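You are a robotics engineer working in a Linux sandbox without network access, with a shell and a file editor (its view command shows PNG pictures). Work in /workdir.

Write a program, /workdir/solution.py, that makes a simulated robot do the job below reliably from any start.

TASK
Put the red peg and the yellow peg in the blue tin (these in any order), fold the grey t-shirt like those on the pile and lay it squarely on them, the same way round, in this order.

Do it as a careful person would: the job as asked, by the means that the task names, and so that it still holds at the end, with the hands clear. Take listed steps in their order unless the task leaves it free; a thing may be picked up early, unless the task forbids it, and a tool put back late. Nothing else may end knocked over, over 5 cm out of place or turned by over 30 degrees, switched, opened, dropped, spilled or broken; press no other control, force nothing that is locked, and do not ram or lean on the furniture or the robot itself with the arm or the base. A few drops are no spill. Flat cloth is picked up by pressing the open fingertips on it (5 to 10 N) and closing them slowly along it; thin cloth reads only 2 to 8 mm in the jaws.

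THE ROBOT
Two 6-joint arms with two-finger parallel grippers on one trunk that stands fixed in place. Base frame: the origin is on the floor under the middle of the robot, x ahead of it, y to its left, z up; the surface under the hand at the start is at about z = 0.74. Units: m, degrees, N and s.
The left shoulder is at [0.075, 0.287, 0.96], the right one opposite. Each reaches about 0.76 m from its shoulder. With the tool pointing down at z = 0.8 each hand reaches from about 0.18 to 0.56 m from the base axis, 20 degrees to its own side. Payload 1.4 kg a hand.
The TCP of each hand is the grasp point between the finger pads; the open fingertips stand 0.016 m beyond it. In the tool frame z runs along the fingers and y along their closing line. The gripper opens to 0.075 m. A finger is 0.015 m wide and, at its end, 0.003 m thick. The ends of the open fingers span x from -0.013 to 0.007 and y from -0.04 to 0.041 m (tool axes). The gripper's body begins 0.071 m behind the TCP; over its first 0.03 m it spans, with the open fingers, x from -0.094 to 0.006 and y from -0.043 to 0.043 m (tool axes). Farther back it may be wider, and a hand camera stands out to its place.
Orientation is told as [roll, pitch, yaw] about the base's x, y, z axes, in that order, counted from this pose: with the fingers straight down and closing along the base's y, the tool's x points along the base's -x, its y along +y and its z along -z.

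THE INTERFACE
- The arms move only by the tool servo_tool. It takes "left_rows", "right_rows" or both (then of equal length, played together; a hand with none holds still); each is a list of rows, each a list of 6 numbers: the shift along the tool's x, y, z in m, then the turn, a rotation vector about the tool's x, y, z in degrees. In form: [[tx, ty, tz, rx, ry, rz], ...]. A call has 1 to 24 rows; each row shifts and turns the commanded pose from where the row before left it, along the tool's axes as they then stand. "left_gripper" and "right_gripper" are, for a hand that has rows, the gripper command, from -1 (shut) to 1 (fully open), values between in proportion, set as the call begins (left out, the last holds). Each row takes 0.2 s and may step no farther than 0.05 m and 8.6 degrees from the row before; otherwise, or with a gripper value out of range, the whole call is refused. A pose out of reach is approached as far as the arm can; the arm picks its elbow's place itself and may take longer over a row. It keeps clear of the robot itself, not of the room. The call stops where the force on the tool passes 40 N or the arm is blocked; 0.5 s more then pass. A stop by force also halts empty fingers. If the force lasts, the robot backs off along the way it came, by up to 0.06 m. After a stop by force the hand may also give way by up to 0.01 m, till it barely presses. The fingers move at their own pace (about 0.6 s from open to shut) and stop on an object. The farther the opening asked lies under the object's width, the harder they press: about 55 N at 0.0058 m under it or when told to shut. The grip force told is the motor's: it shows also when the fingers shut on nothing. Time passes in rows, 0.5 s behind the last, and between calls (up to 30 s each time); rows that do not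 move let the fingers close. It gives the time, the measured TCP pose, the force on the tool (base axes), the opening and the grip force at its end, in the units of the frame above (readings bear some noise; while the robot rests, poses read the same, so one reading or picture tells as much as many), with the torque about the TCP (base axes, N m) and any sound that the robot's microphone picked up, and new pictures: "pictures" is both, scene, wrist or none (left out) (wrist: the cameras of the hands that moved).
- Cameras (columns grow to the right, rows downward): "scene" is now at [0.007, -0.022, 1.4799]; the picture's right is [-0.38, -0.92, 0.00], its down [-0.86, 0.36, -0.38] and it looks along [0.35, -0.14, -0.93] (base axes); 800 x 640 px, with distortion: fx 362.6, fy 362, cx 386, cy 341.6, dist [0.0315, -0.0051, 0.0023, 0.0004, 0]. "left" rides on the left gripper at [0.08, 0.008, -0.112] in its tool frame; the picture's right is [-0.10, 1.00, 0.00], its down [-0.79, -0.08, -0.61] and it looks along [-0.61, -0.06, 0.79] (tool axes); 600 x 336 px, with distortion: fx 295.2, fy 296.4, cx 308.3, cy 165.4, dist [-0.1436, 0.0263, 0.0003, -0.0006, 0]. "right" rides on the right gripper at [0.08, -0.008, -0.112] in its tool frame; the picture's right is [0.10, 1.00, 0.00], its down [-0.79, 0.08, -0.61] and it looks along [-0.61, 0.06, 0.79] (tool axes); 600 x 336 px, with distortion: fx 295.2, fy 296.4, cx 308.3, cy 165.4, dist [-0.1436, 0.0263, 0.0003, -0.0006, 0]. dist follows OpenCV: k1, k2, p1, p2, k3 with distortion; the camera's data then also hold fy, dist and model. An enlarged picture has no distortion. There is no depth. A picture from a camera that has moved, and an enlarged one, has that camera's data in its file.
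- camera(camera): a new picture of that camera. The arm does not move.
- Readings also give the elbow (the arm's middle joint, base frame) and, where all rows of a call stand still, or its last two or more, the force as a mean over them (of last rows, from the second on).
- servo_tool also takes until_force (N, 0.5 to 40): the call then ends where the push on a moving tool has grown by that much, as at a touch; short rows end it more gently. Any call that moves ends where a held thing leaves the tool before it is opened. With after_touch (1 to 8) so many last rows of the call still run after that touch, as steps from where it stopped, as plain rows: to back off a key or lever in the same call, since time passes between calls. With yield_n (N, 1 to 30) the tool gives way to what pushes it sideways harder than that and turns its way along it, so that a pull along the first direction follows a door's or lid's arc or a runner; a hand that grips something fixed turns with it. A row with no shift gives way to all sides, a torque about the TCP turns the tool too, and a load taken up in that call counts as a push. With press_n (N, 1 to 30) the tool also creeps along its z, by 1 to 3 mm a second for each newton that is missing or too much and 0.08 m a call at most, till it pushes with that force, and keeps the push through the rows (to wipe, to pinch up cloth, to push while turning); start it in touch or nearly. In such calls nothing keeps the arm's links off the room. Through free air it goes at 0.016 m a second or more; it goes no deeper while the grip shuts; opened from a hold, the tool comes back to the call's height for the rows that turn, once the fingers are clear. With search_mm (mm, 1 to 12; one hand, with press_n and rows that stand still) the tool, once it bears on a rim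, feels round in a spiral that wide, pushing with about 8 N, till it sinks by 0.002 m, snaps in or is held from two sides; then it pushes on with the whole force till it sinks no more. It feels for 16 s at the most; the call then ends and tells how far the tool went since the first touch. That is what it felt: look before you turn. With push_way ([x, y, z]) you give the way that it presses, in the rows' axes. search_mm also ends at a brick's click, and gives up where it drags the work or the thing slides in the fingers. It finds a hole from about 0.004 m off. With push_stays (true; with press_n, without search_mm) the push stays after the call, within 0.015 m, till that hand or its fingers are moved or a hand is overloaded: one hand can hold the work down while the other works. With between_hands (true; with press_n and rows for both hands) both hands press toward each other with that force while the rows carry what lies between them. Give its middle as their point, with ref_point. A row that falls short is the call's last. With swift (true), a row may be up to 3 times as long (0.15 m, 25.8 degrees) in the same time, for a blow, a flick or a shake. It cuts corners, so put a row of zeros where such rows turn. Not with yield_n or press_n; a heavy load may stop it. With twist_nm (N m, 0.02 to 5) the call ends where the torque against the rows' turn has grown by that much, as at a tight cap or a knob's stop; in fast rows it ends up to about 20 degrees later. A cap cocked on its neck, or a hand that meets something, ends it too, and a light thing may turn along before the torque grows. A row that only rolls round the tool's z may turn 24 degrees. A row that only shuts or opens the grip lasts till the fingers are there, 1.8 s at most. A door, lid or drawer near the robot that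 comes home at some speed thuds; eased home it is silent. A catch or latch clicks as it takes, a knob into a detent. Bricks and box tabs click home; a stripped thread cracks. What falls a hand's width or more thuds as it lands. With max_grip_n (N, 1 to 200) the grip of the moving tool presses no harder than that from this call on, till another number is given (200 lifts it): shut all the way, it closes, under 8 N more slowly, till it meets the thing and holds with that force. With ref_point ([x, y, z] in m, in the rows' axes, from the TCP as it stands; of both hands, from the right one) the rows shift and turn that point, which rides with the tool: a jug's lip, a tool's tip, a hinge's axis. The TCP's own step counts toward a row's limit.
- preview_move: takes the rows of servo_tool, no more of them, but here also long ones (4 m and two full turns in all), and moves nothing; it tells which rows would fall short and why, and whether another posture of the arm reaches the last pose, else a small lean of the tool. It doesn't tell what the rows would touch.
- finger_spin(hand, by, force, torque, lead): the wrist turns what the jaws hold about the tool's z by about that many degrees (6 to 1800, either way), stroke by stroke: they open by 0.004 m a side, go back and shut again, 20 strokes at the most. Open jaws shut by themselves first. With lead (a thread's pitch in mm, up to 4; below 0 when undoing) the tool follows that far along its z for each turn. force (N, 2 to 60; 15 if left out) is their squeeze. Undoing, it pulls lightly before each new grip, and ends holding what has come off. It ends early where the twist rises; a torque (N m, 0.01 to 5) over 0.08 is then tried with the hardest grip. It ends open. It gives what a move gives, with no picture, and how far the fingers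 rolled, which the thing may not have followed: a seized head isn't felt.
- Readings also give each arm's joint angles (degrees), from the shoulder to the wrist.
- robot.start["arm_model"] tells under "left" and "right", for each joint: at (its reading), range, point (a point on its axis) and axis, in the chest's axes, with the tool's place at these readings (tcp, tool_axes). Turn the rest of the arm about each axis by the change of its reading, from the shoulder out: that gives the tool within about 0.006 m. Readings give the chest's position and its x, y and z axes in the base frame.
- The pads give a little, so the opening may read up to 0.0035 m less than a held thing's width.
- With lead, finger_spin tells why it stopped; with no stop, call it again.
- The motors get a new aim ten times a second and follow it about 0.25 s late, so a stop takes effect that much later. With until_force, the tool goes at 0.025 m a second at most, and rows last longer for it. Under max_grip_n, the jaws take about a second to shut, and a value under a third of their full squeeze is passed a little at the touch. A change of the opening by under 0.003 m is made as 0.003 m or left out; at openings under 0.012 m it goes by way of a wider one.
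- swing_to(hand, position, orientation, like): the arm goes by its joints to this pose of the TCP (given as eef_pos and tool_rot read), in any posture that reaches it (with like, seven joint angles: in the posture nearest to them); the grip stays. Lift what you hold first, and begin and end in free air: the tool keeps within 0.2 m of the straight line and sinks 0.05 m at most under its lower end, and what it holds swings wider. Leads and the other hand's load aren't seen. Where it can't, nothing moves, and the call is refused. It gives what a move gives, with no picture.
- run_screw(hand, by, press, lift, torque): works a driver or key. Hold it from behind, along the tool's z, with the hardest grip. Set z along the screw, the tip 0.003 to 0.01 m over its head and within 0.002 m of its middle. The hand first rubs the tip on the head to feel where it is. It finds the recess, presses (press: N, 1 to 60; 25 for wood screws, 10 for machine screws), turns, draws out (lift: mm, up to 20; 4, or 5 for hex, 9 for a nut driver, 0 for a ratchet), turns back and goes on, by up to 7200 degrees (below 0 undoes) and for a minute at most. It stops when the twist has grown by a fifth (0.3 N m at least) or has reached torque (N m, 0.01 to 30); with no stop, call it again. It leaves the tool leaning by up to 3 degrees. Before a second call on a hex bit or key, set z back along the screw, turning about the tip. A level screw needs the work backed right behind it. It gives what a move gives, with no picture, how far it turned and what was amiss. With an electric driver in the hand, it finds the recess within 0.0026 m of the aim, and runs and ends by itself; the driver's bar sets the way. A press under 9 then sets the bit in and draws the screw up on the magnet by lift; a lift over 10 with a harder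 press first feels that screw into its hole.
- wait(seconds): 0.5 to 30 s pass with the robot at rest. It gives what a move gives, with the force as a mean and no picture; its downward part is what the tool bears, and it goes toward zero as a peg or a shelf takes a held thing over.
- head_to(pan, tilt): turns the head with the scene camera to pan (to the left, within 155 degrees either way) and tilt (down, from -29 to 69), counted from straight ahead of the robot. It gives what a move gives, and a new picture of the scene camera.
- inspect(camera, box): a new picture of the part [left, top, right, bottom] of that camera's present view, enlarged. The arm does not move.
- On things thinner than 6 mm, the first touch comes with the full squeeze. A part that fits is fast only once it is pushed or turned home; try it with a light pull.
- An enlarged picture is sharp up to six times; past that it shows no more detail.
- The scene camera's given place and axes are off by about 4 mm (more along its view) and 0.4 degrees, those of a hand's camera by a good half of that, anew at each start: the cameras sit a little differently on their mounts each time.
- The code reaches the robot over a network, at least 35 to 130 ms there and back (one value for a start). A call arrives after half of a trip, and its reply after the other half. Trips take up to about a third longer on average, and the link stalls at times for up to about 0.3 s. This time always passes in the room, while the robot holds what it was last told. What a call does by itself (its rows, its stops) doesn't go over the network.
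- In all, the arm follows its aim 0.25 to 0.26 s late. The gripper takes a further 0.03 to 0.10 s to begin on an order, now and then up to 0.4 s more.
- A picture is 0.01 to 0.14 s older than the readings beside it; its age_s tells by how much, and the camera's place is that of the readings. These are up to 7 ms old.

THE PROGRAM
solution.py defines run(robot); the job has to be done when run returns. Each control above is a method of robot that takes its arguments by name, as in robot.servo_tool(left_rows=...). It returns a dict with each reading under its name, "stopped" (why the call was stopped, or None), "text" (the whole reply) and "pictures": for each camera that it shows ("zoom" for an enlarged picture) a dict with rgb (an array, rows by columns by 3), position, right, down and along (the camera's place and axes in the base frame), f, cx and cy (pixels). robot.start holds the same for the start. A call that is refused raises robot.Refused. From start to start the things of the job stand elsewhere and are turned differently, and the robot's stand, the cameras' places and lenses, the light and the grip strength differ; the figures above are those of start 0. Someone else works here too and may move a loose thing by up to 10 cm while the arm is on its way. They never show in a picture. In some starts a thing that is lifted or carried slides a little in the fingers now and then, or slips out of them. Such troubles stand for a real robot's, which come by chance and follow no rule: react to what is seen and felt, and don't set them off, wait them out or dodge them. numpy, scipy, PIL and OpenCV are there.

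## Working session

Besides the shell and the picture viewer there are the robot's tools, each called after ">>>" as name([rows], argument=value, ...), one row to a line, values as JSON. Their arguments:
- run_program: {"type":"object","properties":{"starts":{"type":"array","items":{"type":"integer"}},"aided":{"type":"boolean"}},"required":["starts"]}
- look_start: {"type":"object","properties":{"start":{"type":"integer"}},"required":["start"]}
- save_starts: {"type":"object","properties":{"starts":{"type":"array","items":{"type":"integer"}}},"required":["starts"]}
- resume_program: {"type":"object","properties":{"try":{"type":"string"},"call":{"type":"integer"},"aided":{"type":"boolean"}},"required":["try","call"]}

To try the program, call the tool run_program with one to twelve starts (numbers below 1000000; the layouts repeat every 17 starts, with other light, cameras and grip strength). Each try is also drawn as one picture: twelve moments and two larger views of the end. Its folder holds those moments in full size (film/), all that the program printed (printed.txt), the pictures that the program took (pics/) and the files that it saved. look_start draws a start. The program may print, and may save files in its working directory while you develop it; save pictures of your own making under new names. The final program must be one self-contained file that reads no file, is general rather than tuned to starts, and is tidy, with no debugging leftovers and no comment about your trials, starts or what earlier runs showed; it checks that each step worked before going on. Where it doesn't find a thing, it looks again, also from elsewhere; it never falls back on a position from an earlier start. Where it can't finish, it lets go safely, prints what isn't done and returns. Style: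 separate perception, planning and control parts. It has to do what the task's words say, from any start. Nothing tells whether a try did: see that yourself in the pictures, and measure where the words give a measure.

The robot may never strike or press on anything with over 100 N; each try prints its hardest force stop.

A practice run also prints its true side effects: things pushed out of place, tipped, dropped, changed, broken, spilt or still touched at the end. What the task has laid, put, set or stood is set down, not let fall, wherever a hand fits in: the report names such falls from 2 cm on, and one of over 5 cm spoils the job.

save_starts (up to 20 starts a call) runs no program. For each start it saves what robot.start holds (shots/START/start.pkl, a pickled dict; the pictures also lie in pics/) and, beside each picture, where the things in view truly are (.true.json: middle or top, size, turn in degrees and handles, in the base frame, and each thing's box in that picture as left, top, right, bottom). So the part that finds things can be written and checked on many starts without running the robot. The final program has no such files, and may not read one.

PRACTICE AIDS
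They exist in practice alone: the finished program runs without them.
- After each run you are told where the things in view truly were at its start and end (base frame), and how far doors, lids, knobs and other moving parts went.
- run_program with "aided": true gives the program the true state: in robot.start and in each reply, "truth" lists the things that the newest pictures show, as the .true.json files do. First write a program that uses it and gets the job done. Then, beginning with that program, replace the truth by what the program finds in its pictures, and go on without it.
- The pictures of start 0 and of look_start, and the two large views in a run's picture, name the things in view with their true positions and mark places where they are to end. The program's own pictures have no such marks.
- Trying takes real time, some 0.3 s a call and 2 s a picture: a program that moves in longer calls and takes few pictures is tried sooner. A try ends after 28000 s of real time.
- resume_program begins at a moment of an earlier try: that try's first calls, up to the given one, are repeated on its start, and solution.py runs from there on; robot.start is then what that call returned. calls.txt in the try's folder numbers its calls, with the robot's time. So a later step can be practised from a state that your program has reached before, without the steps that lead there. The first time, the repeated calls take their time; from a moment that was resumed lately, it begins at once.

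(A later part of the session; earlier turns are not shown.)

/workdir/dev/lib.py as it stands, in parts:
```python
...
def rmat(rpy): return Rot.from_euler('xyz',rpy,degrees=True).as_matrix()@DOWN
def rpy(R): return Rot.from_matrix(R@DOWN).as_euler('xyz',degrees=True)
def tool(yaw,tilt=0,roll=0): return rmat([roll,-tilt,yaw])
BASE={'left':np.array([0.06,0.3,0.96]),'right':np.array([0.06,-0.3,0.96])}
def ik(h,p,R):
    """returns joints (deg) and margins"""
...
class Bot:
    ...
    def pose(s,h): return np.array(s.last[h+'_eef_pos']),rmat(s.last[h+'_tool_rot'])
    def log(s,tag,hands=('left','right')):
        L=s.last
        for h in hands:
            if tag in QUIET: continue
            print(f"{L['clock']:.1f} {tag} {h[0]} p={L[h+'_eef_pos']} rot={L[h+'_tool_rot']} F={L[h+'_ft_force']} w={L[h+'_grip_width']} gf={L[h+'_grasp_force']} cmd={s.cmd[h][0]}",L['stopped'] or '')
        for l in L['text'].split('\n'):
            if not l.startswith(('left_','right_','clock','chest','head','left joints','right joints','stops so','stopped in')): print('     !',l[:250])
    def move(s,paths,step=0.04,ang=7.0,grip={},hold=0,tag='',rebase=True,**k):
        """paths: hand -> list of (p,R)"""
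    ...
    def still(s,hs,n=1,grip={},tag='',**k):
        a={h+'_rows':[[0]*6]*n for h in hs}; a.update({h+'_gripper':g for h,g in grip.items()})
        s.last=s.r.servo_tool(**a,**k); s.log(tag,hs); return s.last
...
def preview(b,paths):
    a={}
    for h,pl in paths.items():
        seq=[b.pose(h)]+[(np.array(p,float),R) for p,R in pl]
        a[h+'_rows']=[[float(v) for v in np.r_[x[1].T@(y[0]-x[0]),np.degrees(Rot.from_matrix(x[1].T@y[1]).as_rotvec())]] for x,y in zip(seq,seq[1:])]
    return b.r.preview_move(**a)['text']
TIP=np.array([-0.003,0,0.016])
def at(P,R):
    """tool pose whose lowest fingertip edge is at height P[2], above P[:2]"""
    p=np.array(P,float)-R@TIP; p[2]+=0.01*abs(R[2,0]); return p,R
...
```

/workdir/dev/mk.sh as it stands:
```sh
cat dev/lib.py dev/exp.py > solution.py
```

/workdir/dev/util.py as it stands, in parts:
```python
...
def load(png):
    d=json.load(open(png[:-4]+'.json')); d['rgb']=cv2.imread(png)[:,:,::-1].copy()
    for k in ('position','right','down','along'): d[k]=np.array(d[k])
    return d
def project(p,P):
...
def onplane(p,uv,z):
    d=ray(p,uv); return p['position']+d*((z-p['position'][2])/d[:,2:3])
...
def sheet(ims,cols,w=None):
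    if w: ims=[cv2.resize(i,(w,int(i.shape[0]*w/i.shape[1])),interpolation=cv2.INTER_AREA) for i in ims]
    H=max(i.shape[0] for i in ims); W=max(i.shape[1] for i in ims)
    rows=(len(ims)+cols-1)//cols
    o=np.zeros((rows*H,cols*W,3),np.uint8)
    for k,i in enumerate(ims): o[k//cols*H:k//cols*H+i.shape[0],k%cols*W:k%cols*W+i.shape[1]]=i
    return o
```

View /workdir/tmp/a.png

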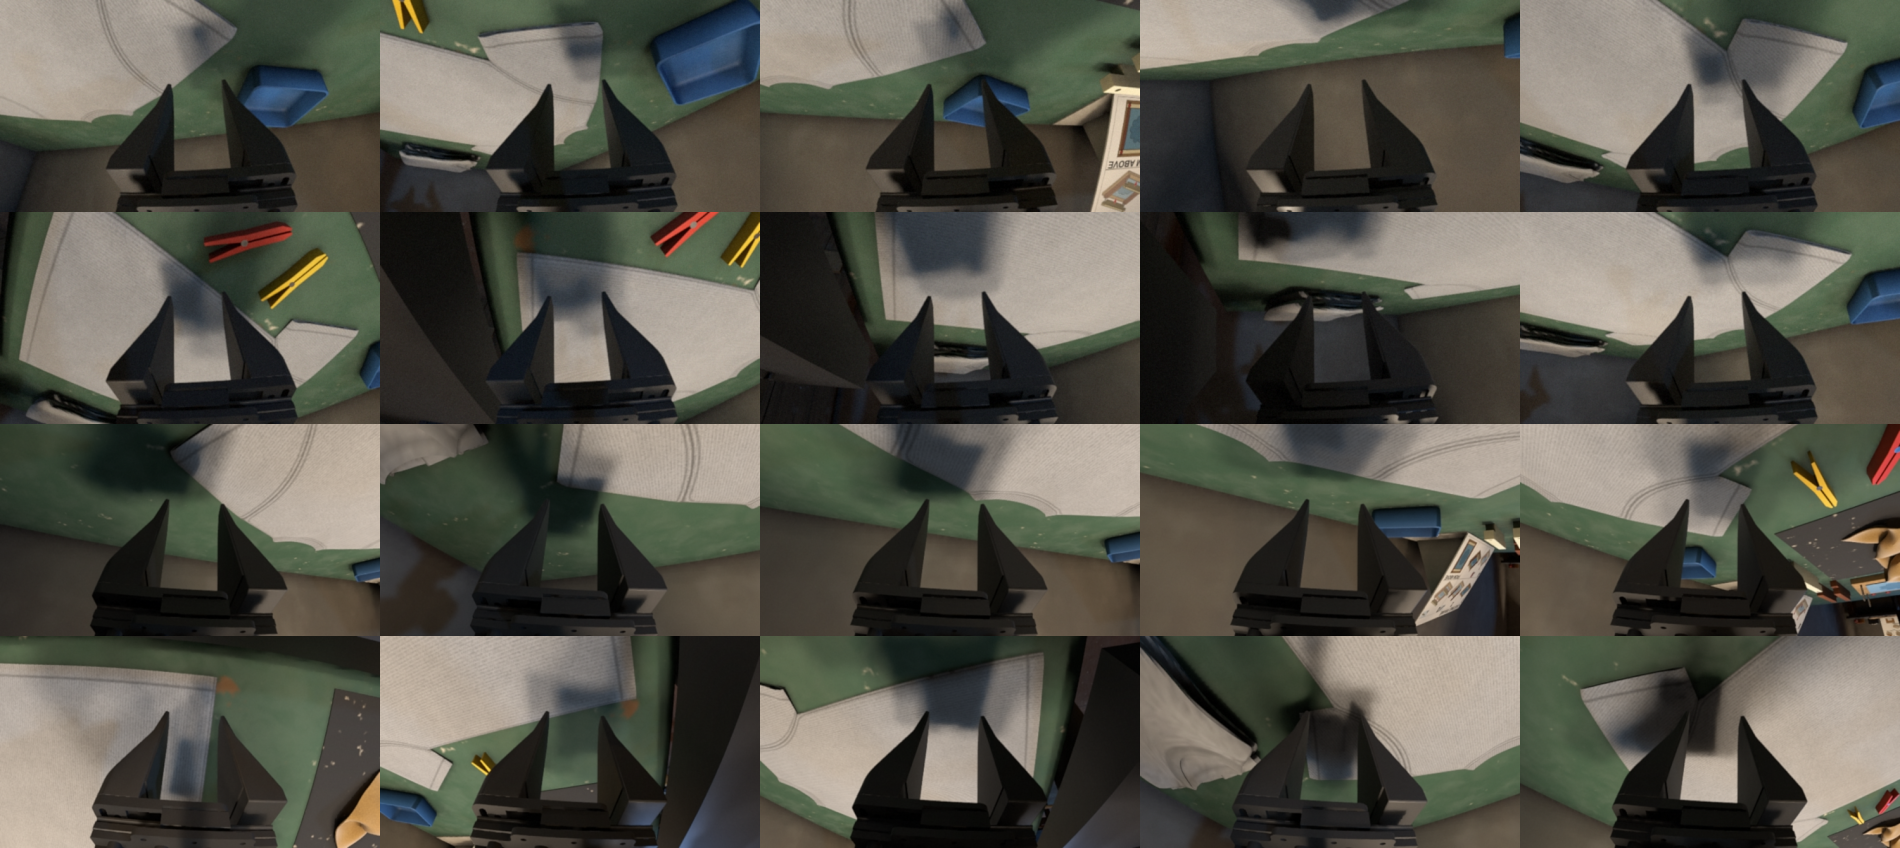

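View /workdir/tmp/b.png

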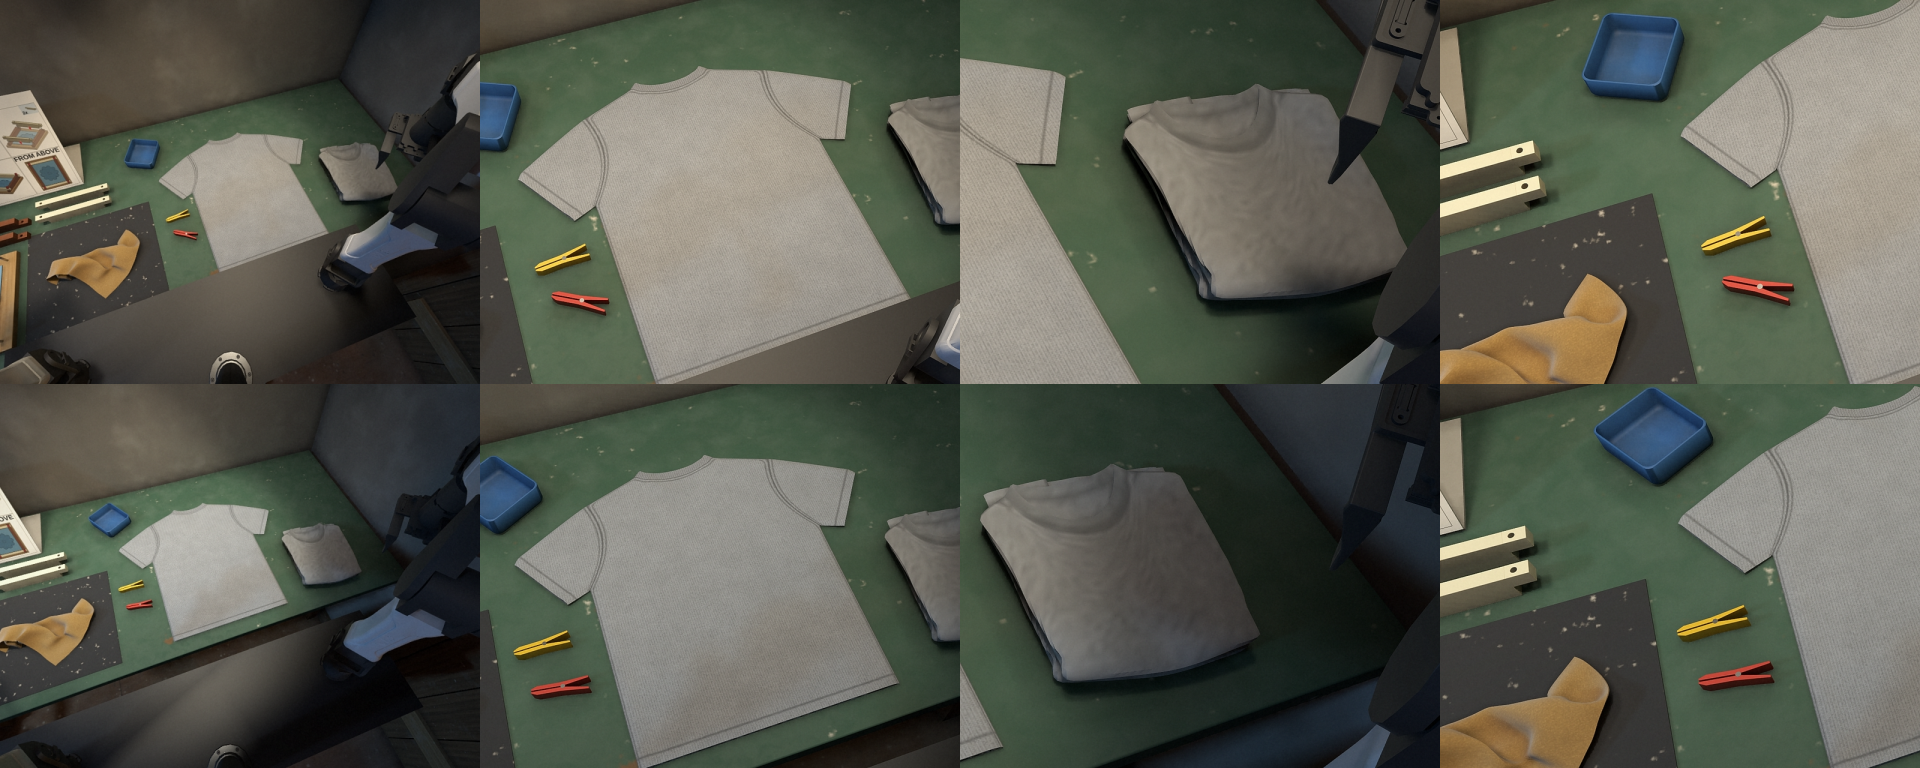

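```bash
cd /workdir; python3 - <<'E'
import sys; sys.path.insert(0,'dev')
from util import *
def green(rgb):
    l=np.log(cv2.GaussianBlur(rgb.astype(np.float32),(0,0),1.0)+6)
    return l[...,1]-0.5*(l[...,0]+l[...,2])
ims=[]
for s in (0,7,8):
    L=pickle.load(open(f'runs/022_start{s}/log.pkl','rb'))
    for i in (1,2,4,12,15,22):
        g=green(L[i]['pic']['rgb'])
        im=cv2.applyColorMap(np.clip((g+0.1)/0.5*255,0,255).astype(np.uint8),cv2.COLORMAP_JET)
        ims.append(cv2.resize(im,(320,220),interpolation=cv2.INTER_AREA))
cv2.imwrite('tmp/a.png',sheet(ims,6))
for s in range(17):
    p=load(glob.glob(f'shots/{s}/pics/*scene.png')[0]); 
    out=[]
    for c in ('scene','left','right'):
        p=load(glob.glob(f'shots/{s}/pics/*{c}.png')[0]); g=green(p['rgb']); v=p['rgb'].mean(2)
        out+=[np.median(g[(g>0.15)&(v>50)]),np.median(g[(g<0.1)&(g>-0.1)&(v>110)])]
    print(s,np.round(out,3))
E
```

```text
0 [0.204 0.007 0.202 0.007 0.209 0.013]
1 [0.197 0.005 0.191 0.046 0.202 0.003]
2 [ 0.209  0.01   0.189 -0.008  0.198  0.   ]
3 [0.216 0.021 0.214 0.017 0.223 0.024]
4 [0.212 0.015 0.225 0.032 0.226 0.025]
5 [ 0.206  0.006  0.184 -0.012  0.2   -0.003]
6 [0.202 0.004 0.225 0.03  0.221 0.017]
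7 [0.22  0.016 0.2   0.055 0.209 0.004]
8 [0.211 0.014 0.198 0.008 0.212 0.019]
9 [ 0.192 -0.007  0.184  0.036  0.208  0.01 ]
10 [0.242 0.046 0.238 0.041 0.238 0.038]
11 [0.2   0.007 0.202 0.004 0.208 0.003]
12 [0.248 0.056 0.21  0.044 0.255 0.051]
13 [0.216 0.017 0.191 0.043 0.201 0.001]
14 [ 0.205  0.003  0.195 -0.007  0.211  0.001]
15 [ 0.196  0.011  0.211  0.013  0.199 -0.002]
16 [0.218 0.023 0.197 0.009 0.217 0.02 ]
```

View /workdir/tmp/a.png

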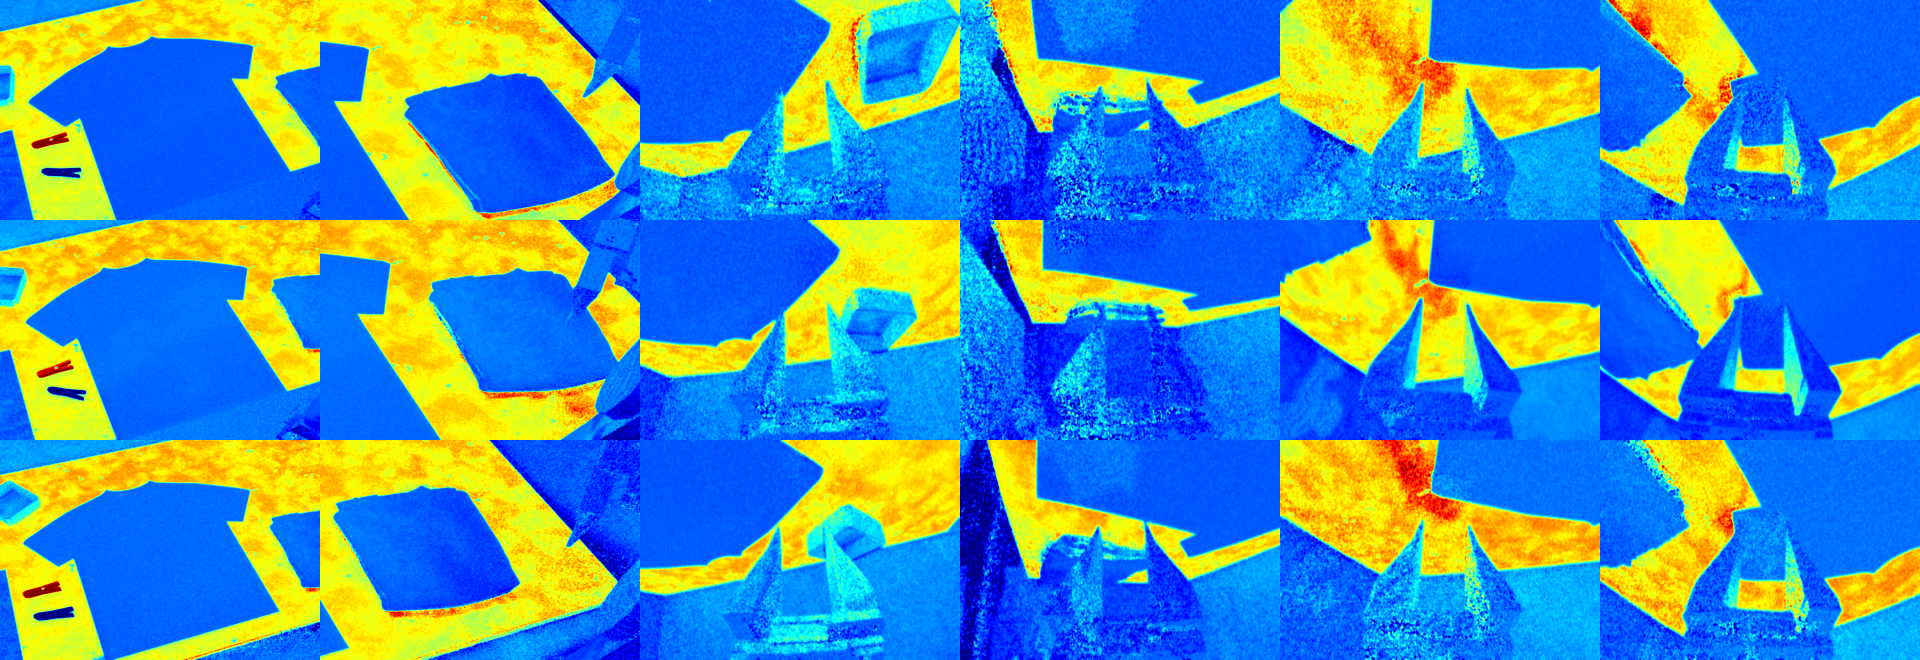

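```bash
cd /workdir; cat > dev/cal.py <<'E'
import sys; sys.path.insert(0,'/workdir/dev')
from util import *
from lib import *
from scipy.optimize import least_squares
from scipy import ndimage as ndi
def green(rgb):
    l=np.log(cv2.GaussianBlur(rgb.astype(np.float32),(0,0),1.0)+6)
    return l[...,1]-0.5*(l[...,0]+l[...,2])
def tablemask(rgb):
    g=green(rgb); t=np.median(g[(g>0.15)&(g<0.35)])
    m=(g>t-0.11).astype(np.uint8)
    m=cv2.morphologyEx(m,cv2.MORPH_OPEN,np.ones((3,3)))
    return m
def fixpic(p):
    p=dict(p)
    for k in ('position','right','down','along'): p[k]=np.array(p[k])
    return p
if __name__=='__main__':
    L=pickle.load(open('/workdir/runs/022_start8/log.pkl','rb'))
    p=fixpic(L[1]['pic']); m=1-tablemask(p['rgb'])
    n,lab=cv2.connectedComponents(m); u,v=project(p,[0.5,-0.13,0.743]).astype(int)
    c=max(cv2.findContours((lab==lab[v,u]).astype(np.uint8),cv2.RETR_EXTERNAL,cv2.CHAIN_APPROX_NONE)[0],key=len)
    P=onplane(p,c[:,0].astype(float),0.743)[:,:2]-[0.284,-0.13]
    a=cv2.approxPolyDP((P*1000).astype(np.float32),1.8,True)[:,0]
    print(np.round(a))
E
python3 dev/cal.py
```

```text
[[ 377. -269.]
 [ 399. -238.]
 [ 441. -165.]
 [ 483.  -62.]
 [ 494.  -50.]
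 [ 482.  -25.]
 [ 477.    6.]
 [ 480.   34.]
 [ 495.   64.]
 [ 479.   85.]
 [ 446.  173.]
 [ 388.  274.]
 [ 383.  281.]
 [ 373.  285.]
 [ 278.  225.]
 [ 277.  220.]
 [ 289.  191.]
 [ 285.  188.]
 [  19.  187.]
 [  14.  190.]
 [  15.  196.]
 [  12.  200.]
 [  15.  207.]
 [  12.  209.]
 [  -2.  170.]
 [  -1. -174.]
 [ 284. -175.]
 [ 287. -177.]
 [ 274. -212.]
 [ 363. -268.]
 [ 372. -272.]]
```

```bash
cd /workdir; cat > dev/cal2.py <<'E'
from cal import *
HALF=np.array([(0,0.182),(0.288,0.182),(0.276,0.216),(0.376,0.279),(0.386,0.273),(0.444,0.169),(0.481,0.073),(0.495,0.057),(0.481,0.03),(0.477,0)])
POLY=np.vstack([HALF,HALF[-2::-1]*[1,-1]])
def dense(P,step=0.005):
    o=[]
    for a,b in zip(P,np.roll(P,-1,0)):
        n=max(1,int(np.linalg.norm(b-a)/step)); o+=[a+(b-a)*i/n for i in range(n)]
    return np.array(o)
def locate(pic,pose,pts,draw=False):
    t=tablemask(pic['rgb'])
    t=cv2.morphologyEx(t,cv2.MORPH_CLOSE,np.ones((5,5)))
    sd=cv2.distanceTransform(t,cv2.DIST_L2,5)-cv2.distanceTransform(1-t,cv2.DIST_L2,5)
    sd=cv2.GaussianBlur(sd,(0,0),1.5)
    free=np.ones(t.shape,np.uint8); free[:6]=0; free[:,:6]=0; free[:,-6:]=0
    cv2.fillPoly(free,[np.array([(245,112),(375,112),(500,250),(500,336),(120,336),(120,250)])],0); free[325:]=0
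    tipp=pose[0]+pose[1]@TIP
    def moved(x,P): return (P-tipp-x[:3])@Rot.from_rotvec(x[3:]).as_matrix()+tipp
    x=np.zeros(6); sig=np.array([.008]*3+[.06]*3)
    for sc in (20,10,5,2.5,1.5):
        uv=np.nan_to_num(project(pic,moved(x,pts)),nan=-5)
        ok=ndi.map_coordinates(free,uv[:,::-1].T,order=0)>0
        P=pts[ok]
        def f(x):
            uv=np.nan_to_num(project(pic,moved(x,P)),nan=-5)
            r=ndi.map_coordinates(sd,uv[:,::-1].T,order=1,mode='nearest')/sc
            r=np.sign(r)*np.sqrt(np.log1p(r*r))
            return np.r_[r*0.6,x/sig]
        s=least_squares(f,x,x_scale=sig,diff_step=None); x=s.x
    cov=np.linalg.inv(s.jac.T@s.jac)
    im=pic['rgb'][:,:,::-1].copy()
    for col,xx in (((0,0,255),x*0),((0,255,255),x)):
        for u,v in np.nan_to_num(project(pic,moved(xx,P)),nan=-5): cv2.circle(im,(int(u),int(v)),2,col,-1)
    return x,np.sqrt(np.diag(cov)),np.mean(np.abs(s.fun[:-6])<0.5),im
if __name__=='__main__':
  D=[]
  for st in (0,7,8):
    L=pickle.load(open(f'/workdir/runs/022_start{st}/log.pkl','rb'))
    s=[t for t in L[0]['truth'] if t['name']=='grey t-shirt'][0]
    pts=dense(POLY)+[s['own_corners'][0][0],s['neck'][1]]; pts=np.c_[pts,pts[:,0]*0+0.743]
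    ims=[]
    for l in L[4:]:
        x,sd,q,im=locate(fixpic(l['pic']),l['pose'],pts); ims.append(im)
        print(st,l['kind'][0],np.round(l['pose'][0],2),np.round(rpy(l['pose'][1])[1:]),'dt',np.round(x[:3]*1000,0),'dr',np.round(np.degrees(x[3:]),1),'sd',np.round(sd[:3]*1000,0),'%.2f'%q,'trk',np.round((l['pose'][0]-l['cmd'][0])*1000))
        D.append((st,l['kind'],l['pose'],x,sd,q,l['q']))
    cv2.imwrite(f'/workdir/tmp/c{st}.png',sheet(ims,5,380))
  pickle.dump(D,open('/workdir/tmp/cal.pkl','wb'))
E
cd dev; python3 cal2.py | sed 's/\. / /g; s/\.\]/]/g; s/  */ /g'
```

```text
0 l [0.55 0.07 0.82] [-21 -20] dt [ 1 -2 1] dr [ 1.2 -0.1 -2.6] sd [4 1 6] 0.97 trk [ 3 -6 5]
0 l [0.55 0.08 0.82] [-17 -60] dt [ 2 -5 -2] dr [ 0.7 -1.1 -2.7] sd [1 1 1] 0.93 trk [1 2 2]
0 l [0.54 0.07 0.81] [-29 8] dt [ 2 1 -1] dr [ 1.1 2.2 -2.4] sd [4 2 4] 0.99 trk [-4 1 -5]
0 l [ 0.62 -0.07 0.82] [-50 -28] dt [-0 3 -3] dr [ 2.4 -1.2 -1 ] sd [5 3 4] 1.00 trk [3 4 6]
0 l [0.46 0 0.81] [ -7 -46] dt [ 2 -0 -4] dr [ 0.7 -0.5 -3.1] sd [1 0 1] 0.81 trk [ 3 1 -7]
0 l [0.33 0 0.82] [ -4 -46] dt [ 6 -0 -5] dr [ 0.9 0.4 -3 ] sd [1 0 1] 0.95 trk [-6 1 5]
0 l [ 0.25 -0 0.81] [-10 -79] dt [ 5 -1 -7] dr [ 0.8 -0.9 -2.3] sd [1 1 2] 0.96 trk [ 4 1 -2]
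0 l [ 0.26 -0.17 0.82] [-26 -72] dt [ 9 0 -6] dr [ 1.7 -1 -2.4] sd [3 6 5] 1.00 trk [-4 -4 5]
0 l [ 0.26 -0.29 0.82] [-37 -60] dt [ 7 3 -8] dr [ 2.3 -1.4 -2.8] sd [1 3 2] 0.93 trk [ 1 -3 2]
0 l [0.46 0.02 0.82] [-29 -44] dt [ 7 -1 -5] dr [ 1.3 -1 -2.2] sd [1 1 1] 0.85 trk [-1 8 -1]
0 r [ 0.55 -0.44 0.82] [-25 15] dt [-4 4 -3] dr [ 3.4 0.9 -1.3] sd [3 1 5] 0.95 trk [ 3 -0 5]
0 r [ 0.55 -0.44 0.82] [-20 -28] dt [-1 5 -1] dr [ 3 1.3 -1.6] sd [3 2 4] 0.95 trk [ 2 0 -0]
0 r [ 0.62 -0.29 0.82] [-34 13] dt [-7 0 -5] dr [ 3.3 1.3 -0.8] sd [5 2 4] 1.00 trk [-2 -5 -0]
0 r [ 0.62 -0.09 0.82] [-45 35] dt [-6 -4 -7] dr [ 1.8 1.9 -1.7] sd [4 2 2] 1.00 trk [-1 1 -0]
0 r [ 0.46 -0 0.81] [-26 41] dt [-7 -4 -7] dr [ 1 1 -2.3] sd [3 3 5] 0.95 trk [ 2 2 -6]
0 r [ 0.23 -0.01 0.82] [24 -0] dt [ 1 -3 -2] dr [-0.8 -0.6 -2.9] sd [3 3 6] 0.93 trk [2 2 0]
0 r [ 0.24 -0.02 0.82] [-9 68] dt [-3 -9 1] dr [-1.6 1.7 -3.3] sd [1 2 3] 0.93 trk [-6 -1 0]
0 r [ 0.27 -0.36 0.82] [-10 70] dt [-2 -0 1] dr [ 1.8 0.4 -3.2] sd [1 1 1] 0.99 trk [ 9 -2 -1]
0 r [ 0.46 -0.35 0.82] [ -5 -38] dt [ 1 4 -1] dr [ 2.4 -0.1 -1.6] sd [4 3 6] 1.00 trk [0 8 1]
0 r [ 0.46 -0.37 0.81] [-4 43] dt [-8 -1 3] dr [ 1.7 0.7 -2.6] sd [1 0 2] 0.92 trk [-0 -2 -2]
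7 l [0.55 0.01 0.82] [-22 -19] dt [-3 -4 -3] dr [-2 1 2.1] sd [4 1 6] 0.95 trk [ 4 -8 7]
7 l [0.55 0.03 0.82] [-22 -60] dt [-5 -4 -1] dr [-1 1.3 1.7] sd [1 1 1] 0.92 trk [0 4 1]
7 l [0.54 0.02 0.82] [-30 9] dt [ 0 -3 -3] dr [-2.8 1.7 1.9] sd [4 2 4] 0.98 trk [-2 -1 0]
7 l [ 0.62 -0.12 0.81] [-57 -29] dt [-2 0 -6] dr [-2.2 1.1 0.2] sd [6 3 2] 1.00 trk [ 1 6 -5]
7 l [ 0.46 -0.05 0.82] [-15 -45] dt [-5 -0 -3] dr [-1.1 1 1.8] sd [1 0 1] 0.86 trk [ 3 -3 -0]
7 l [ 0.33 -0.04 0.82] [ -4 -46] dt [-0 -0 -4] dr [-0.2 1.8 2.7] sd [1 1 1] 0.97 trk [-4 6 -1]
7 l [ 0.25 -0.05 0.82] [ -9 -79] dt [-4 2 -7] dr [-0.1 1.2 2.8] sd [1 1 2] 0.96 trk [ 4 0 -0]
7 l [ 0.26 -0.22 0.82] [-26 -72] dt [ 0 2 -4] dr [0.4 2.7 2.2] sd [2 5 5] 1.00 trk [-3 -3 4]
7 l [ 0.26 -0.34 0.82] [-47 -60] dt [-3 8 -8] dr [0.3 2.9 0.8] sd [1 3 1] 0.89 trk [-0 3 1]
7 l [ 0.45 -0.04 0.81] [-31 -44] dt [ 1 -1 -5] dr [-1.4 2 2.1] sd [1 1 1] 0.86 trk [-2 1 -5]
7 r [ 0.55 -0.49 0.82] [-26 15] dt [ 1 10 -5] dr [0.2 3.6 0.2] sd [4 1 5] 0.96 trk [ 7 -0 7]
7 r [ 0.55 -0.48 0.82] [-20 -29] dt [ 2 6 -7] dr [-0.4 2.9 0.4] sd [3 3 4] 0.95 trk [-1 1 -1]
7 r [ 0.62 -0.33 0.81] [-33 13] dt [-6 2 -7] dr [-0.7 2.9 -0.2] sd [5 3 4] 1.00 trk [-6 -2 -4]
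7 r [ 0.62 -0.14 0.81] [-45 36] dt [ -0 0 -12] dr [-2 2.1 -1.5] sd [4 2 2] 1.00 trk [-4 1 -3]
7 r [ 0.46 -0.05 0.81] [-26 41] dt [-2 -5 -8] dr [-2.5 1.8 -0.2] sd [2 3 5] 0.95 trk [ 6 2 -4]
7 r [ 0.23 -0.06 0.83] [25 0] dt [ 5 -10 -2] dr [-1.9 -1.5 0.7] sd [3 3 6] 0.93 trk [0 1 7]
7 r [ 0.24 -0.07 0.82] [-9 68] dt [ 6 -9 -3] dr [-3.9 0.9 -0.5] sd [1 2 2] 0.89 trk [-4 -2 -1]
7 r [ 0.27 -0.41 0.82] [-10 70] dt [ 0 8 -3] dr [-0.2 2.5 0.4] sd [1 1 1] 0.99 trk [10 0 -0]
7 r [ 0.46 -0.4 0.81] [ -5 -39] dt [ 1 1 -3] dr [-0.1 2.9 0.6] sd [4 2 6] 1.00 trk [-0 5 -2]
7 r [ 0.46 -0.41 0.81] [-4 44] dt [-3 5 -1] dr [-0.7 2.8 0.7] sd [1 0 2] 0.96 trk [-3 -1 -2]
8 l [0.65 0.13 0.82] [-34 -19] dt [ -3 -1 -10] dr [2.5 3.4 2.3] sd [4 1 4] 0.97 trk [7 2 5]
8 l [0.65 0.13 0.82] [-42 -60] dt [ -0 -6 -10] dr [2.8 3.2 2.1] sd [1 1 1] 0.81 trk [2 1 1]
8 l [0.64 0.11 0.82] [-36 8] dt [-0 1 -6] dr [2 2.5 2.1] sd [4 2 3] 0.99 trk [-2 -3 0]
8 l [ 0.72 -0.02 0.81] [-69 -27] dt [ 2 1 -15] dr [1 2.1 2.2] sd [6 3 1] 1.00 trk [-0 7 -5]
8 l [0.56 0.05 0.82] [-22 -45] dt [-2 3 -6] dr [3.3 1.4 1.1] sd [1 1 1] 0.84 trk [ 4 -3 -1]
8 l [0.43 0.06 0.81] [ -4 -46] dt [ 8 4 -3] dr [4.1 1.2 0.9] sd [1 0 1] 0.97 trk [-0 3 -2]
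8 l [0.34 0.05 0.82] [ -9 -79] dt [ 7 7 -6] dr [ 4.2 -0.1 1.5] sd [1 1 1] 0.97 trk [-2 2 -0]
8 l [ 0.36 -0.12 0.82] [-26 -71] dt [10 3 -7] dr [4.3 0.3 2.1] sd [2 4 4] 1.00 trk [-2 0 5]
8 l [ 0.36 -0.25 0.82] [-35 -60] dt [ 7 10 -11] dr [3.7 0.4 1.5] sd [1 3 2] 0.96 trk [ 1 -7 5]
8 l [0.55 0.06 0.82] [-29 -44] dt [ 7 3 -9] dr [2.9 2.1 2.3] sd [1 1 1] 0.80 trk [-2 6 -1]
8 r [ 0.65 -0.39 0.82] [-31 15] dt [-2 6 -3] dr [-0.9 2.5 1.5] sd [4 1 5] 0.90 trk [6 1 4]
8 r [ 0.64 -0.38 0.82] [-30 -28] dt [-0 2 -6] dr [-0.6 3.2 1.8] sd [4 3 4] 0.92 trk [-1 3 -1]
8 r [ 0.72 -0.24 0.82] [-47 13] dt [-5 -1 -7] dr [-1.5 1.6 1.4] sd [5 2 3] 1.00 trk [ 2 -4 0]
8 r [ 0.72 -0.04 0.81] [-61 34] dt [ 1 0 -11] dr [-2.8 0.8 -0.3] sd [5 2 1] 1.00 trk [-5 1 -3]
8 r [0.55 0.05 0.82] [-33 42] dt [ 1 -2 -10] dr [-2.5 -0.4 0.3] sd [3 3 4] 0.91 trk [-2 2 -2]
8 r [0.33 0.04 0.82] [15 -0] dt [ 5 -9 -1] dr [-1.6 -1.2 1.8] sd [3 3 5] 0.93 trk [ 3 -2 -2]
8 r [0.34 0.04 0.82] [-9 68] dt [ 7 -7 -2] dr [-3.5 0.4 1.1] sd [1 2 2] 0.93 trk [-4 1 1]
8 r [ 0.37 -0.3 0.81] [-10 70] dt [ 2 2 -1] dr [-0.7 1.2 1.7] sd [1 1 1] 0.98 trk [ 7 1 -2]
8 r [ 0.57 -0.3 0.82] [ -6 -39] dt [-4 1 -3] dr [0 1.7 2.3] sd [2 2 6] 0.98 trk [5 6 4]
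8 r [ 0.55 -0.32 0.81] [-4 43] dt [-3 1 0] dr [-0.8 2 2.2] sd [1 0 2] 0.95 trk [-9 -4 -6]
```

View /workdir/tmp/c7.png

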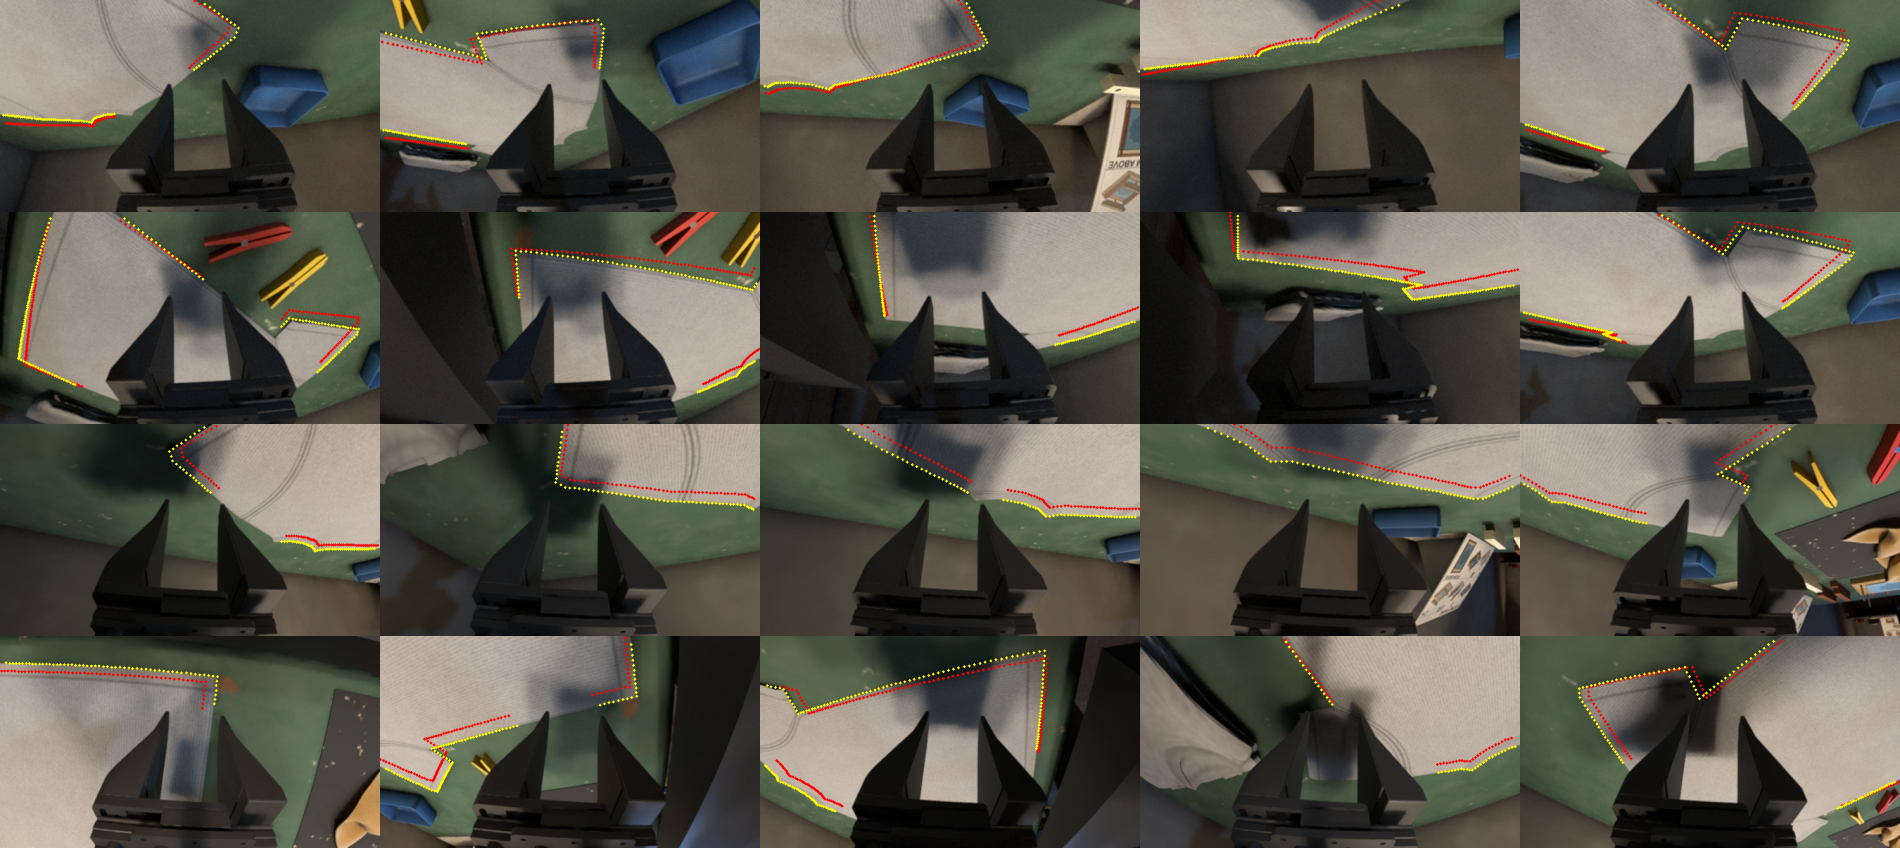

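```bash
cd /workdir/dev; cat > cal3.py <<'E'
from cal import *
D=pickle.load(open('/workdir/tmp/cal.pkl','rb'))
def chain(h,p,R):
    q,_=ik(h,p,R); q=np.radians(q)
    W=p-0.044*R[:,0]-0.1663*R[:,2]
    rad=np.array([np.cos(q[0]),np.sin(q[0]),0]); a=np.array([-rad[1],rad[0],0]); Z=np.array([0,0,1.])
    S=BASE[h]+0.02*rad; E=S+0.264*(np.sin(q[1])*rad+np.cos(q[1])*Z)
    pitch=np.arctan2(-R[:,2]@rad,-R[2,2])
    P=W+0.074*(np.sin(pitch)*rad+np.cos(pitch)*Z)
    b=np.cos(pitch)*rad-np.sin(pitch)*Z
    return [(Z,BASE[h]),(a,S),(a,E),(a,P),(b,W),(R[:,2],W)],W
def design(h,p,R):
    ch,W=chain(h,p,R); t=p+R@TIP
    J=np.array([np.r_[np.cross(ax,t-pt),ax] for ax,pt in ch]).T
    com=W+0.06*R[:,2]
    tq=np.array([np.cross(com-pt,[0,0,-1.])@ax for ax,pt in ch])
    T=np.zeros((6,6)); T[:3,:3]=R; T[3:,3:]=R
    return J,T,J*tq
keys=sorted({(d[0],d[1]) for d in D})
for useT in (0,1):
  rows=[];y=[];w=[]
  for st,h,pose,x,sd,q,_ in D:
    J,T,G=design(h,*pose); A=np.zeros((6,12*len(keys)+6)); k=keys.index((st,h))
    A[:,12*k:12*k+6]=J; A[:,12*k+6:12*k+12]=T*useT; A[:,-6:]=G
    rows.append(A); y.append(x); w.append(1/np.hypot(sd,[.0015]*3+[.005]*3))
  A=np.vstack(rows); y=np.concatenate(y); w=np.concatenate(w)
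  pri=np.r_[np.tile([.03]*6+[.01]*3+[.03]*3,len(keys)),[.3]*6]
  s=np.linalg.lstsq(np.vstack([A*w[:,None],np.diag(1/pri)]),np.r_[y*w,pri*0],rcond=None)[0]
  r=(y-A@s).reshape(-1,6); good=np.array([d[4][:3].max()<0.0025 for d in D])
  print('rms all',r.std(0)[:3]*1000,np.degrees(r.std(0)[3:]),'good',r[good].std(0)[:3]*1000,'raw',np.sqrt((y.reshape(-1,6)[good]**2).mean(0))[:3]*1000)
  for k,key in enumerate(keys): print(key,np.round(np.degrees(s[12*k:12*k+6]),1),np.round(s[12*k+6:12*k+9]*1000,1),np.round(np.degrees(s[12*k+9:12*k+12]),1))
  print('sag',s[-6:])
E
python3 cal3.py
```

```text
rms all [3.0113 3.6543 2.4248] [0.5896 0.8202 0.4896] good [2.7239 3.8317 2.553 ] raw [4.7302 4.2034 4.7551]
(0, 'left') [-0.1  1.1  0.2  0.3  0.3  2.8] [0. 0. 0.] [-0. -0. -0.]
(0, 'right') [-0.7 -0.   1.3  1.   1.3  2.2] [-0.  0. -0.] [-0.  0.  0.]
(7, 'left') [ 0.3  0.2  1.5  0.1 -1.2 -2.5] [0. 0. 0.] [-0.  0.  0.]
(7, 'right') [ 0.8  1.4 -0.3  2.4 -1.2  0.3] [ 0. -0.  0.] [ 0.  0. -0.]
(8, 'left') [-0.6  2.7 -3.   3.8  3.2 -1.4] [ 0. -0.  0.] [-0.  0. -0.]
(8, 'right') [ 0.3  1.3 -0.8  2.4 -0.8 -1.5] [-0. -0.  0.] [-0. -0. -0.]
sag [ 0.      0.0173 -0.1236  0.1599 -0.2077 -0.    ]
rms all [3.0261 3.1301 2.1796] [0.5334 0.6788 0.473 ] good [2.718  2.5248 1.973 ] raw [4.7302 4.2034 4.7551]
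(0, 'left') [-0.1 -0.3 -0.5  0.4 -0.6  1.4] [-1.8  4.2  6.7] [-0.9  0.5  1.3]
(0, 'right') [-0.4  0.  -0.1  0.4  1.2  1.3] [ 2.6 -0.5 -2.8] [-0.1 -0.1  1.3]
(7, 'left') [ 0.1 -0.3 -0.1 -0.1 -1.1 -1.3] [1.5 0.5 2.6] [-0.   0.4 -1.3]
(7, 'right') [ 0.9  0.6 -0.5  1.9 -1.3  0.2] [-6.5 -4.7  0.3] [0.1 0.1 0.3]
(8, 'left') [-0.9  0.8 -2.1  2.4  2.9 -0.8] [-1.8  5.5  5.6] [ 0.   1.1 -1. ]
(8, 'right') [ 0.4  0.6 -1.4  1.9 -0.9 -0.7] [-3.4 -1.9  0.7] [-0.1  0.1 -0.7]
sag [ 0.      0.0122  0.0149  0.0557 -0.1099 -0.    ]
```

```bash
cd /workdir; cat > dev/exp.py <<'E'
def run(robot):
    b=Bot(robot); h='right'; out=[]
    def e(tag):
        p,R=b.pose(h); out.append(tag+str(np.round((p-b.cmd[h][0])*1000,0).astype(int).tolist()).replace(' ',''))
    R=tool(0,15)
    for P in ([0.45,-0.3,0.85],[0.35,-0.3,0.85],[0.45,-0.3,0.85],[0.45,-0.4,0.85],[0.45,-0.3,0.85],[0.45,-0.3,0.9],[0.45,-0.3,0.85],[0.3,-0.1,0.82],[0.55,-0.3,0.82],[0.45,-0.3,0.85]):
        b.move({h:[(np.array(P),R)]},rebase=False,tag='near'); e('')
    b.still([h],3,tag='near'); e('still')
    print(' '.join(out)); out=[]
    for ax in range(3):
        p0=b.pose(h)[0]
        for d in (3,3,3,3,-3,-3,-3,-3,-3,-3):
            P=b.cmd[h][0].copy(); P[ax]+=d/1000
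            b.move({h:[(P,R)]},rebase=False,tag='near'); out.append('%.1f'%((b.pose(h)[0]-p0)[ax]*1000))
        print(ax,' '.join(out)); out=[]
    b.move({h:[at([0.45,-0.42,0.8],R),at([0.45,-0.42,0.755],R)]},rebase=False,tag='near'); e('low')
    way=[float(v) for v in R.T@[0,0,-1]]
    for i in range(3):
        b.still([h],5,press_n=7,push_way=way,tag='near'); e('press%.0f'%b.last[h+'_mean force'][2])
    b.still([h],3,tag='near'); e('still%.0f'%b.last[h+'_mean force'][2])
    b.move({h:[at([0.45,-0.42,0.8],R)]},rebase=False,tag='near'); e('up')
    b.move({h:[at([0.45,-0.42,0.73],R)]},rebase=False,step=0.005,until_force=5,tag='near'); e('until%.0f'%b.last[h+'_ft_force'][2])
    print(' '.join(out)); print(b.last['text'][:300]); print(b.last['stopped'])
    print(preview(b,{h:[at([0.45,-0.42,0.8],R)]})[:600])
E
sh dev/mk.sh
```

```text
(no output)
```

>>> run_program(starts=[3], aided=true)

```text
start 3: the program ran to its end; ended at 51 s after 49 calls; force stops 1, the hardest at 40 N; side effects: shirt pile is still touched; picture: runs/023_start3/film.png
truly, at the start (base frame, m): red peg middle [0.313, 0.151, 0.748], turned -85.0 degrees; peg tin top [0.655, 0.287, 0.744], turned -95.0 degrees; yellow peg middle [0.406, 0.149, 0.748], turned -92.0 degrees; grey t-shirt middle [0.444, -0.08, 0.742], its own corners (two of the hem, then the upper outer ends) [[0.184, -0.262, 0.742], [0.184, 0.102, 0.743], [0.571, 0.195, 0.743], [0.571, -0.355, 0.743]], the middle of its top edge [0.668, -0.08, 0.742], 100% lying open; hessian middle [0.332, 0.434, 0.759], its own corners [[0.314, 0.543, 0.743], [0.346, 0.446, 0.743], [0.417, 0.336, 0.743], [0.229, 0.419, 0.743]], 35% lying open; short fence middle [0.53, 0.47, 0.758], turned -90.0 degrees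; blue tin middle [0.655, 0.287, 0.757], turned -95.0 degrees; short fence middle [0.58, 0.47, 0.758], turned -90.0 degrees
truly, at the end (base frame, m): red peg middle [0.313, 0.151, 0.748], turned -85.0 degrees; peg tin top [0.655, 0.287, 0.744], turned -95.0 degrees; yellow peg middle [0.406, 0.149, 0.748], turned -92.0 degrees; grey t-shirt middle [0.444, -0.08, 0.742], its own corners (two of the hem, then the upper outer ends) [[0.184, -0.262, 0.742], [0.184, 0.102, 0.743], [0.571, 0.195, 0.743], [0.571, -0.355, 0.743]], the middle of its top edge [0.668, -0.08, 0.742], 100% lying open; folded grey t-shirt middle [0.34, -0.455, 0.771], turned -88.0 degrees; folded grey t-shirt middle [0.349, -0.462, 0.75], turned -91.0 degrees; hessian middle [0.332, 0.434, 0.759], its own corners [[0.314, 0.543, 0.743], [0.346, 0.446, 0.743], [0.417, 0.336, 0.743], [0.229, 0.419, 0.743]], 35% lying open; short fence middle [0.53, 0.47, 0.758], turned -90.0 degrees; blue tin middle [0.655, 0.287, 0.757], turned -95.0 degrees; short fence middle [0.58, 0.47, 0.758], turned -90.0 degrees
[-6,-1,-1] [-5,-2,-1] [3,0,2] [0,1,3] [-3,0,-2] [4,2,-3] [-6,2,1] [-3,-3,1] [4,1,2] [-5,0,-2] still[-3,0,-2]
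0 3.7 8.1 13.1 17.4 12.9 8.5 3.2 1.3 -3.1 -5.6
1 2.7 5.0 7.3 10.9 9.2 6.4 3.6 0.5 -2.8 -5.2
2 2.5 5.1 8.3 11.1 10.4 8.8 6.6 4.4 1.0 -2.0
low[-5,-1,22] press6[-5,-1,22] press8[-6,-1,21] press8[-6,-1,21] still9[-6,-1,21] up[-1,-1,14] until1[-6,-1,52]
clock: 50.9
left_eef_pos: [0.3802, 0.2253, 0.9525]
left_tool_rot: [-0.4, -0.3, -0.5]
left_ft_force: [0.9, 0.4, 0.2]
left_moment: [0.04, 0.06, -0.04]
left_grip_width: 0.0749
left_grasp_force: 0.1
left_joint angles: [11.5, 21.8, 0.0, 84.7, 73.1, 89.7, 11.0]
left_elbow: [0.176, 0.2761, 1.2049]
right_ee
stopped in row 10 (right hand): the force on the tool changed by as much as was asked; the commanded pose now lies on the row's line, as far along as the tool got
every row is in reach
```

```bash
cd /workdir; python3 - <<'E'
import sys; sys.path.insert(0,'dev')
from util import *
from lib import *
fs=['runs/010_start0/pics/058_scene.png']+sorted(glob.glob('runs/006_start0/pics/*scene.png'))[-2:]
print(fs)
cv2.imwrite('tmp/a.png',sheet([cv2.imread(f) for f in fs],3,640))
p=np.array([0.1971,-0.6413,0.8172]);R=rmat([24.8,-10.1,-49.1])
W=p-0.044*R[:,0]-0.1663*R[:,2]; print(W,ik('right',p,R))
z=load('runs/017_start0/pics/110_zoom.png'); print(onplane(z,[[570,0],[720,85]],0.74))
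def lr(p,xy,z):
    u,v=project(p,[*xy,z]).astype(int); 
    l=np.log(p['rgb'][v-3:v+4,u-3:u+4].reshape(-1,3).astype(float)+6); return l
for s in range(17):
    f=glob.glob(f'shots/{s}/pics/*scene.png')[0]; p=load(f); T={t['name']:t for t in json.load(open(f[:-4]+'.true.json'))}
    o=[]
    for n in ('red peg','yellow peg','peg tin','hessian'):
        if n in T:
            c=T[n].get('centre') or T[n]['top']; l=lr(p,c[:2],c[2]); a=l[:,0]-l[:,1]; b=l[:,1]-l[:,2]
            k=np.argsort(a if n[0]=='r' else b)[-8:] if n[0] in 'ry' else slice(None)
            o.append('%s %.2f %.2f'%(n[0],np.median(a[k]),np.median(b[k])))
    if s%2==0: print(s,o)
E
```

```text
['runs/010_start0/pics/058_scene.png', 'runs/006_start0/pics/018_scene.png', 'runs/006_start0/pics/019_scene.png']
[ 0.1554 -0.6997  0.9735] (array([-76.5754,  40.1919,  90.5021,  52.6541,  26.461 ,  30.4889]), np.float64(0.11143618987514264))
[[ 0.4377 -0.8468  0.74  ]
 [ 0.3215 -0.8532  0.74  ]]Traceback (most recent call last):
  File "<stdin>", line 14, in <module>
TypeError: string indices must be integers, not 'str'
```

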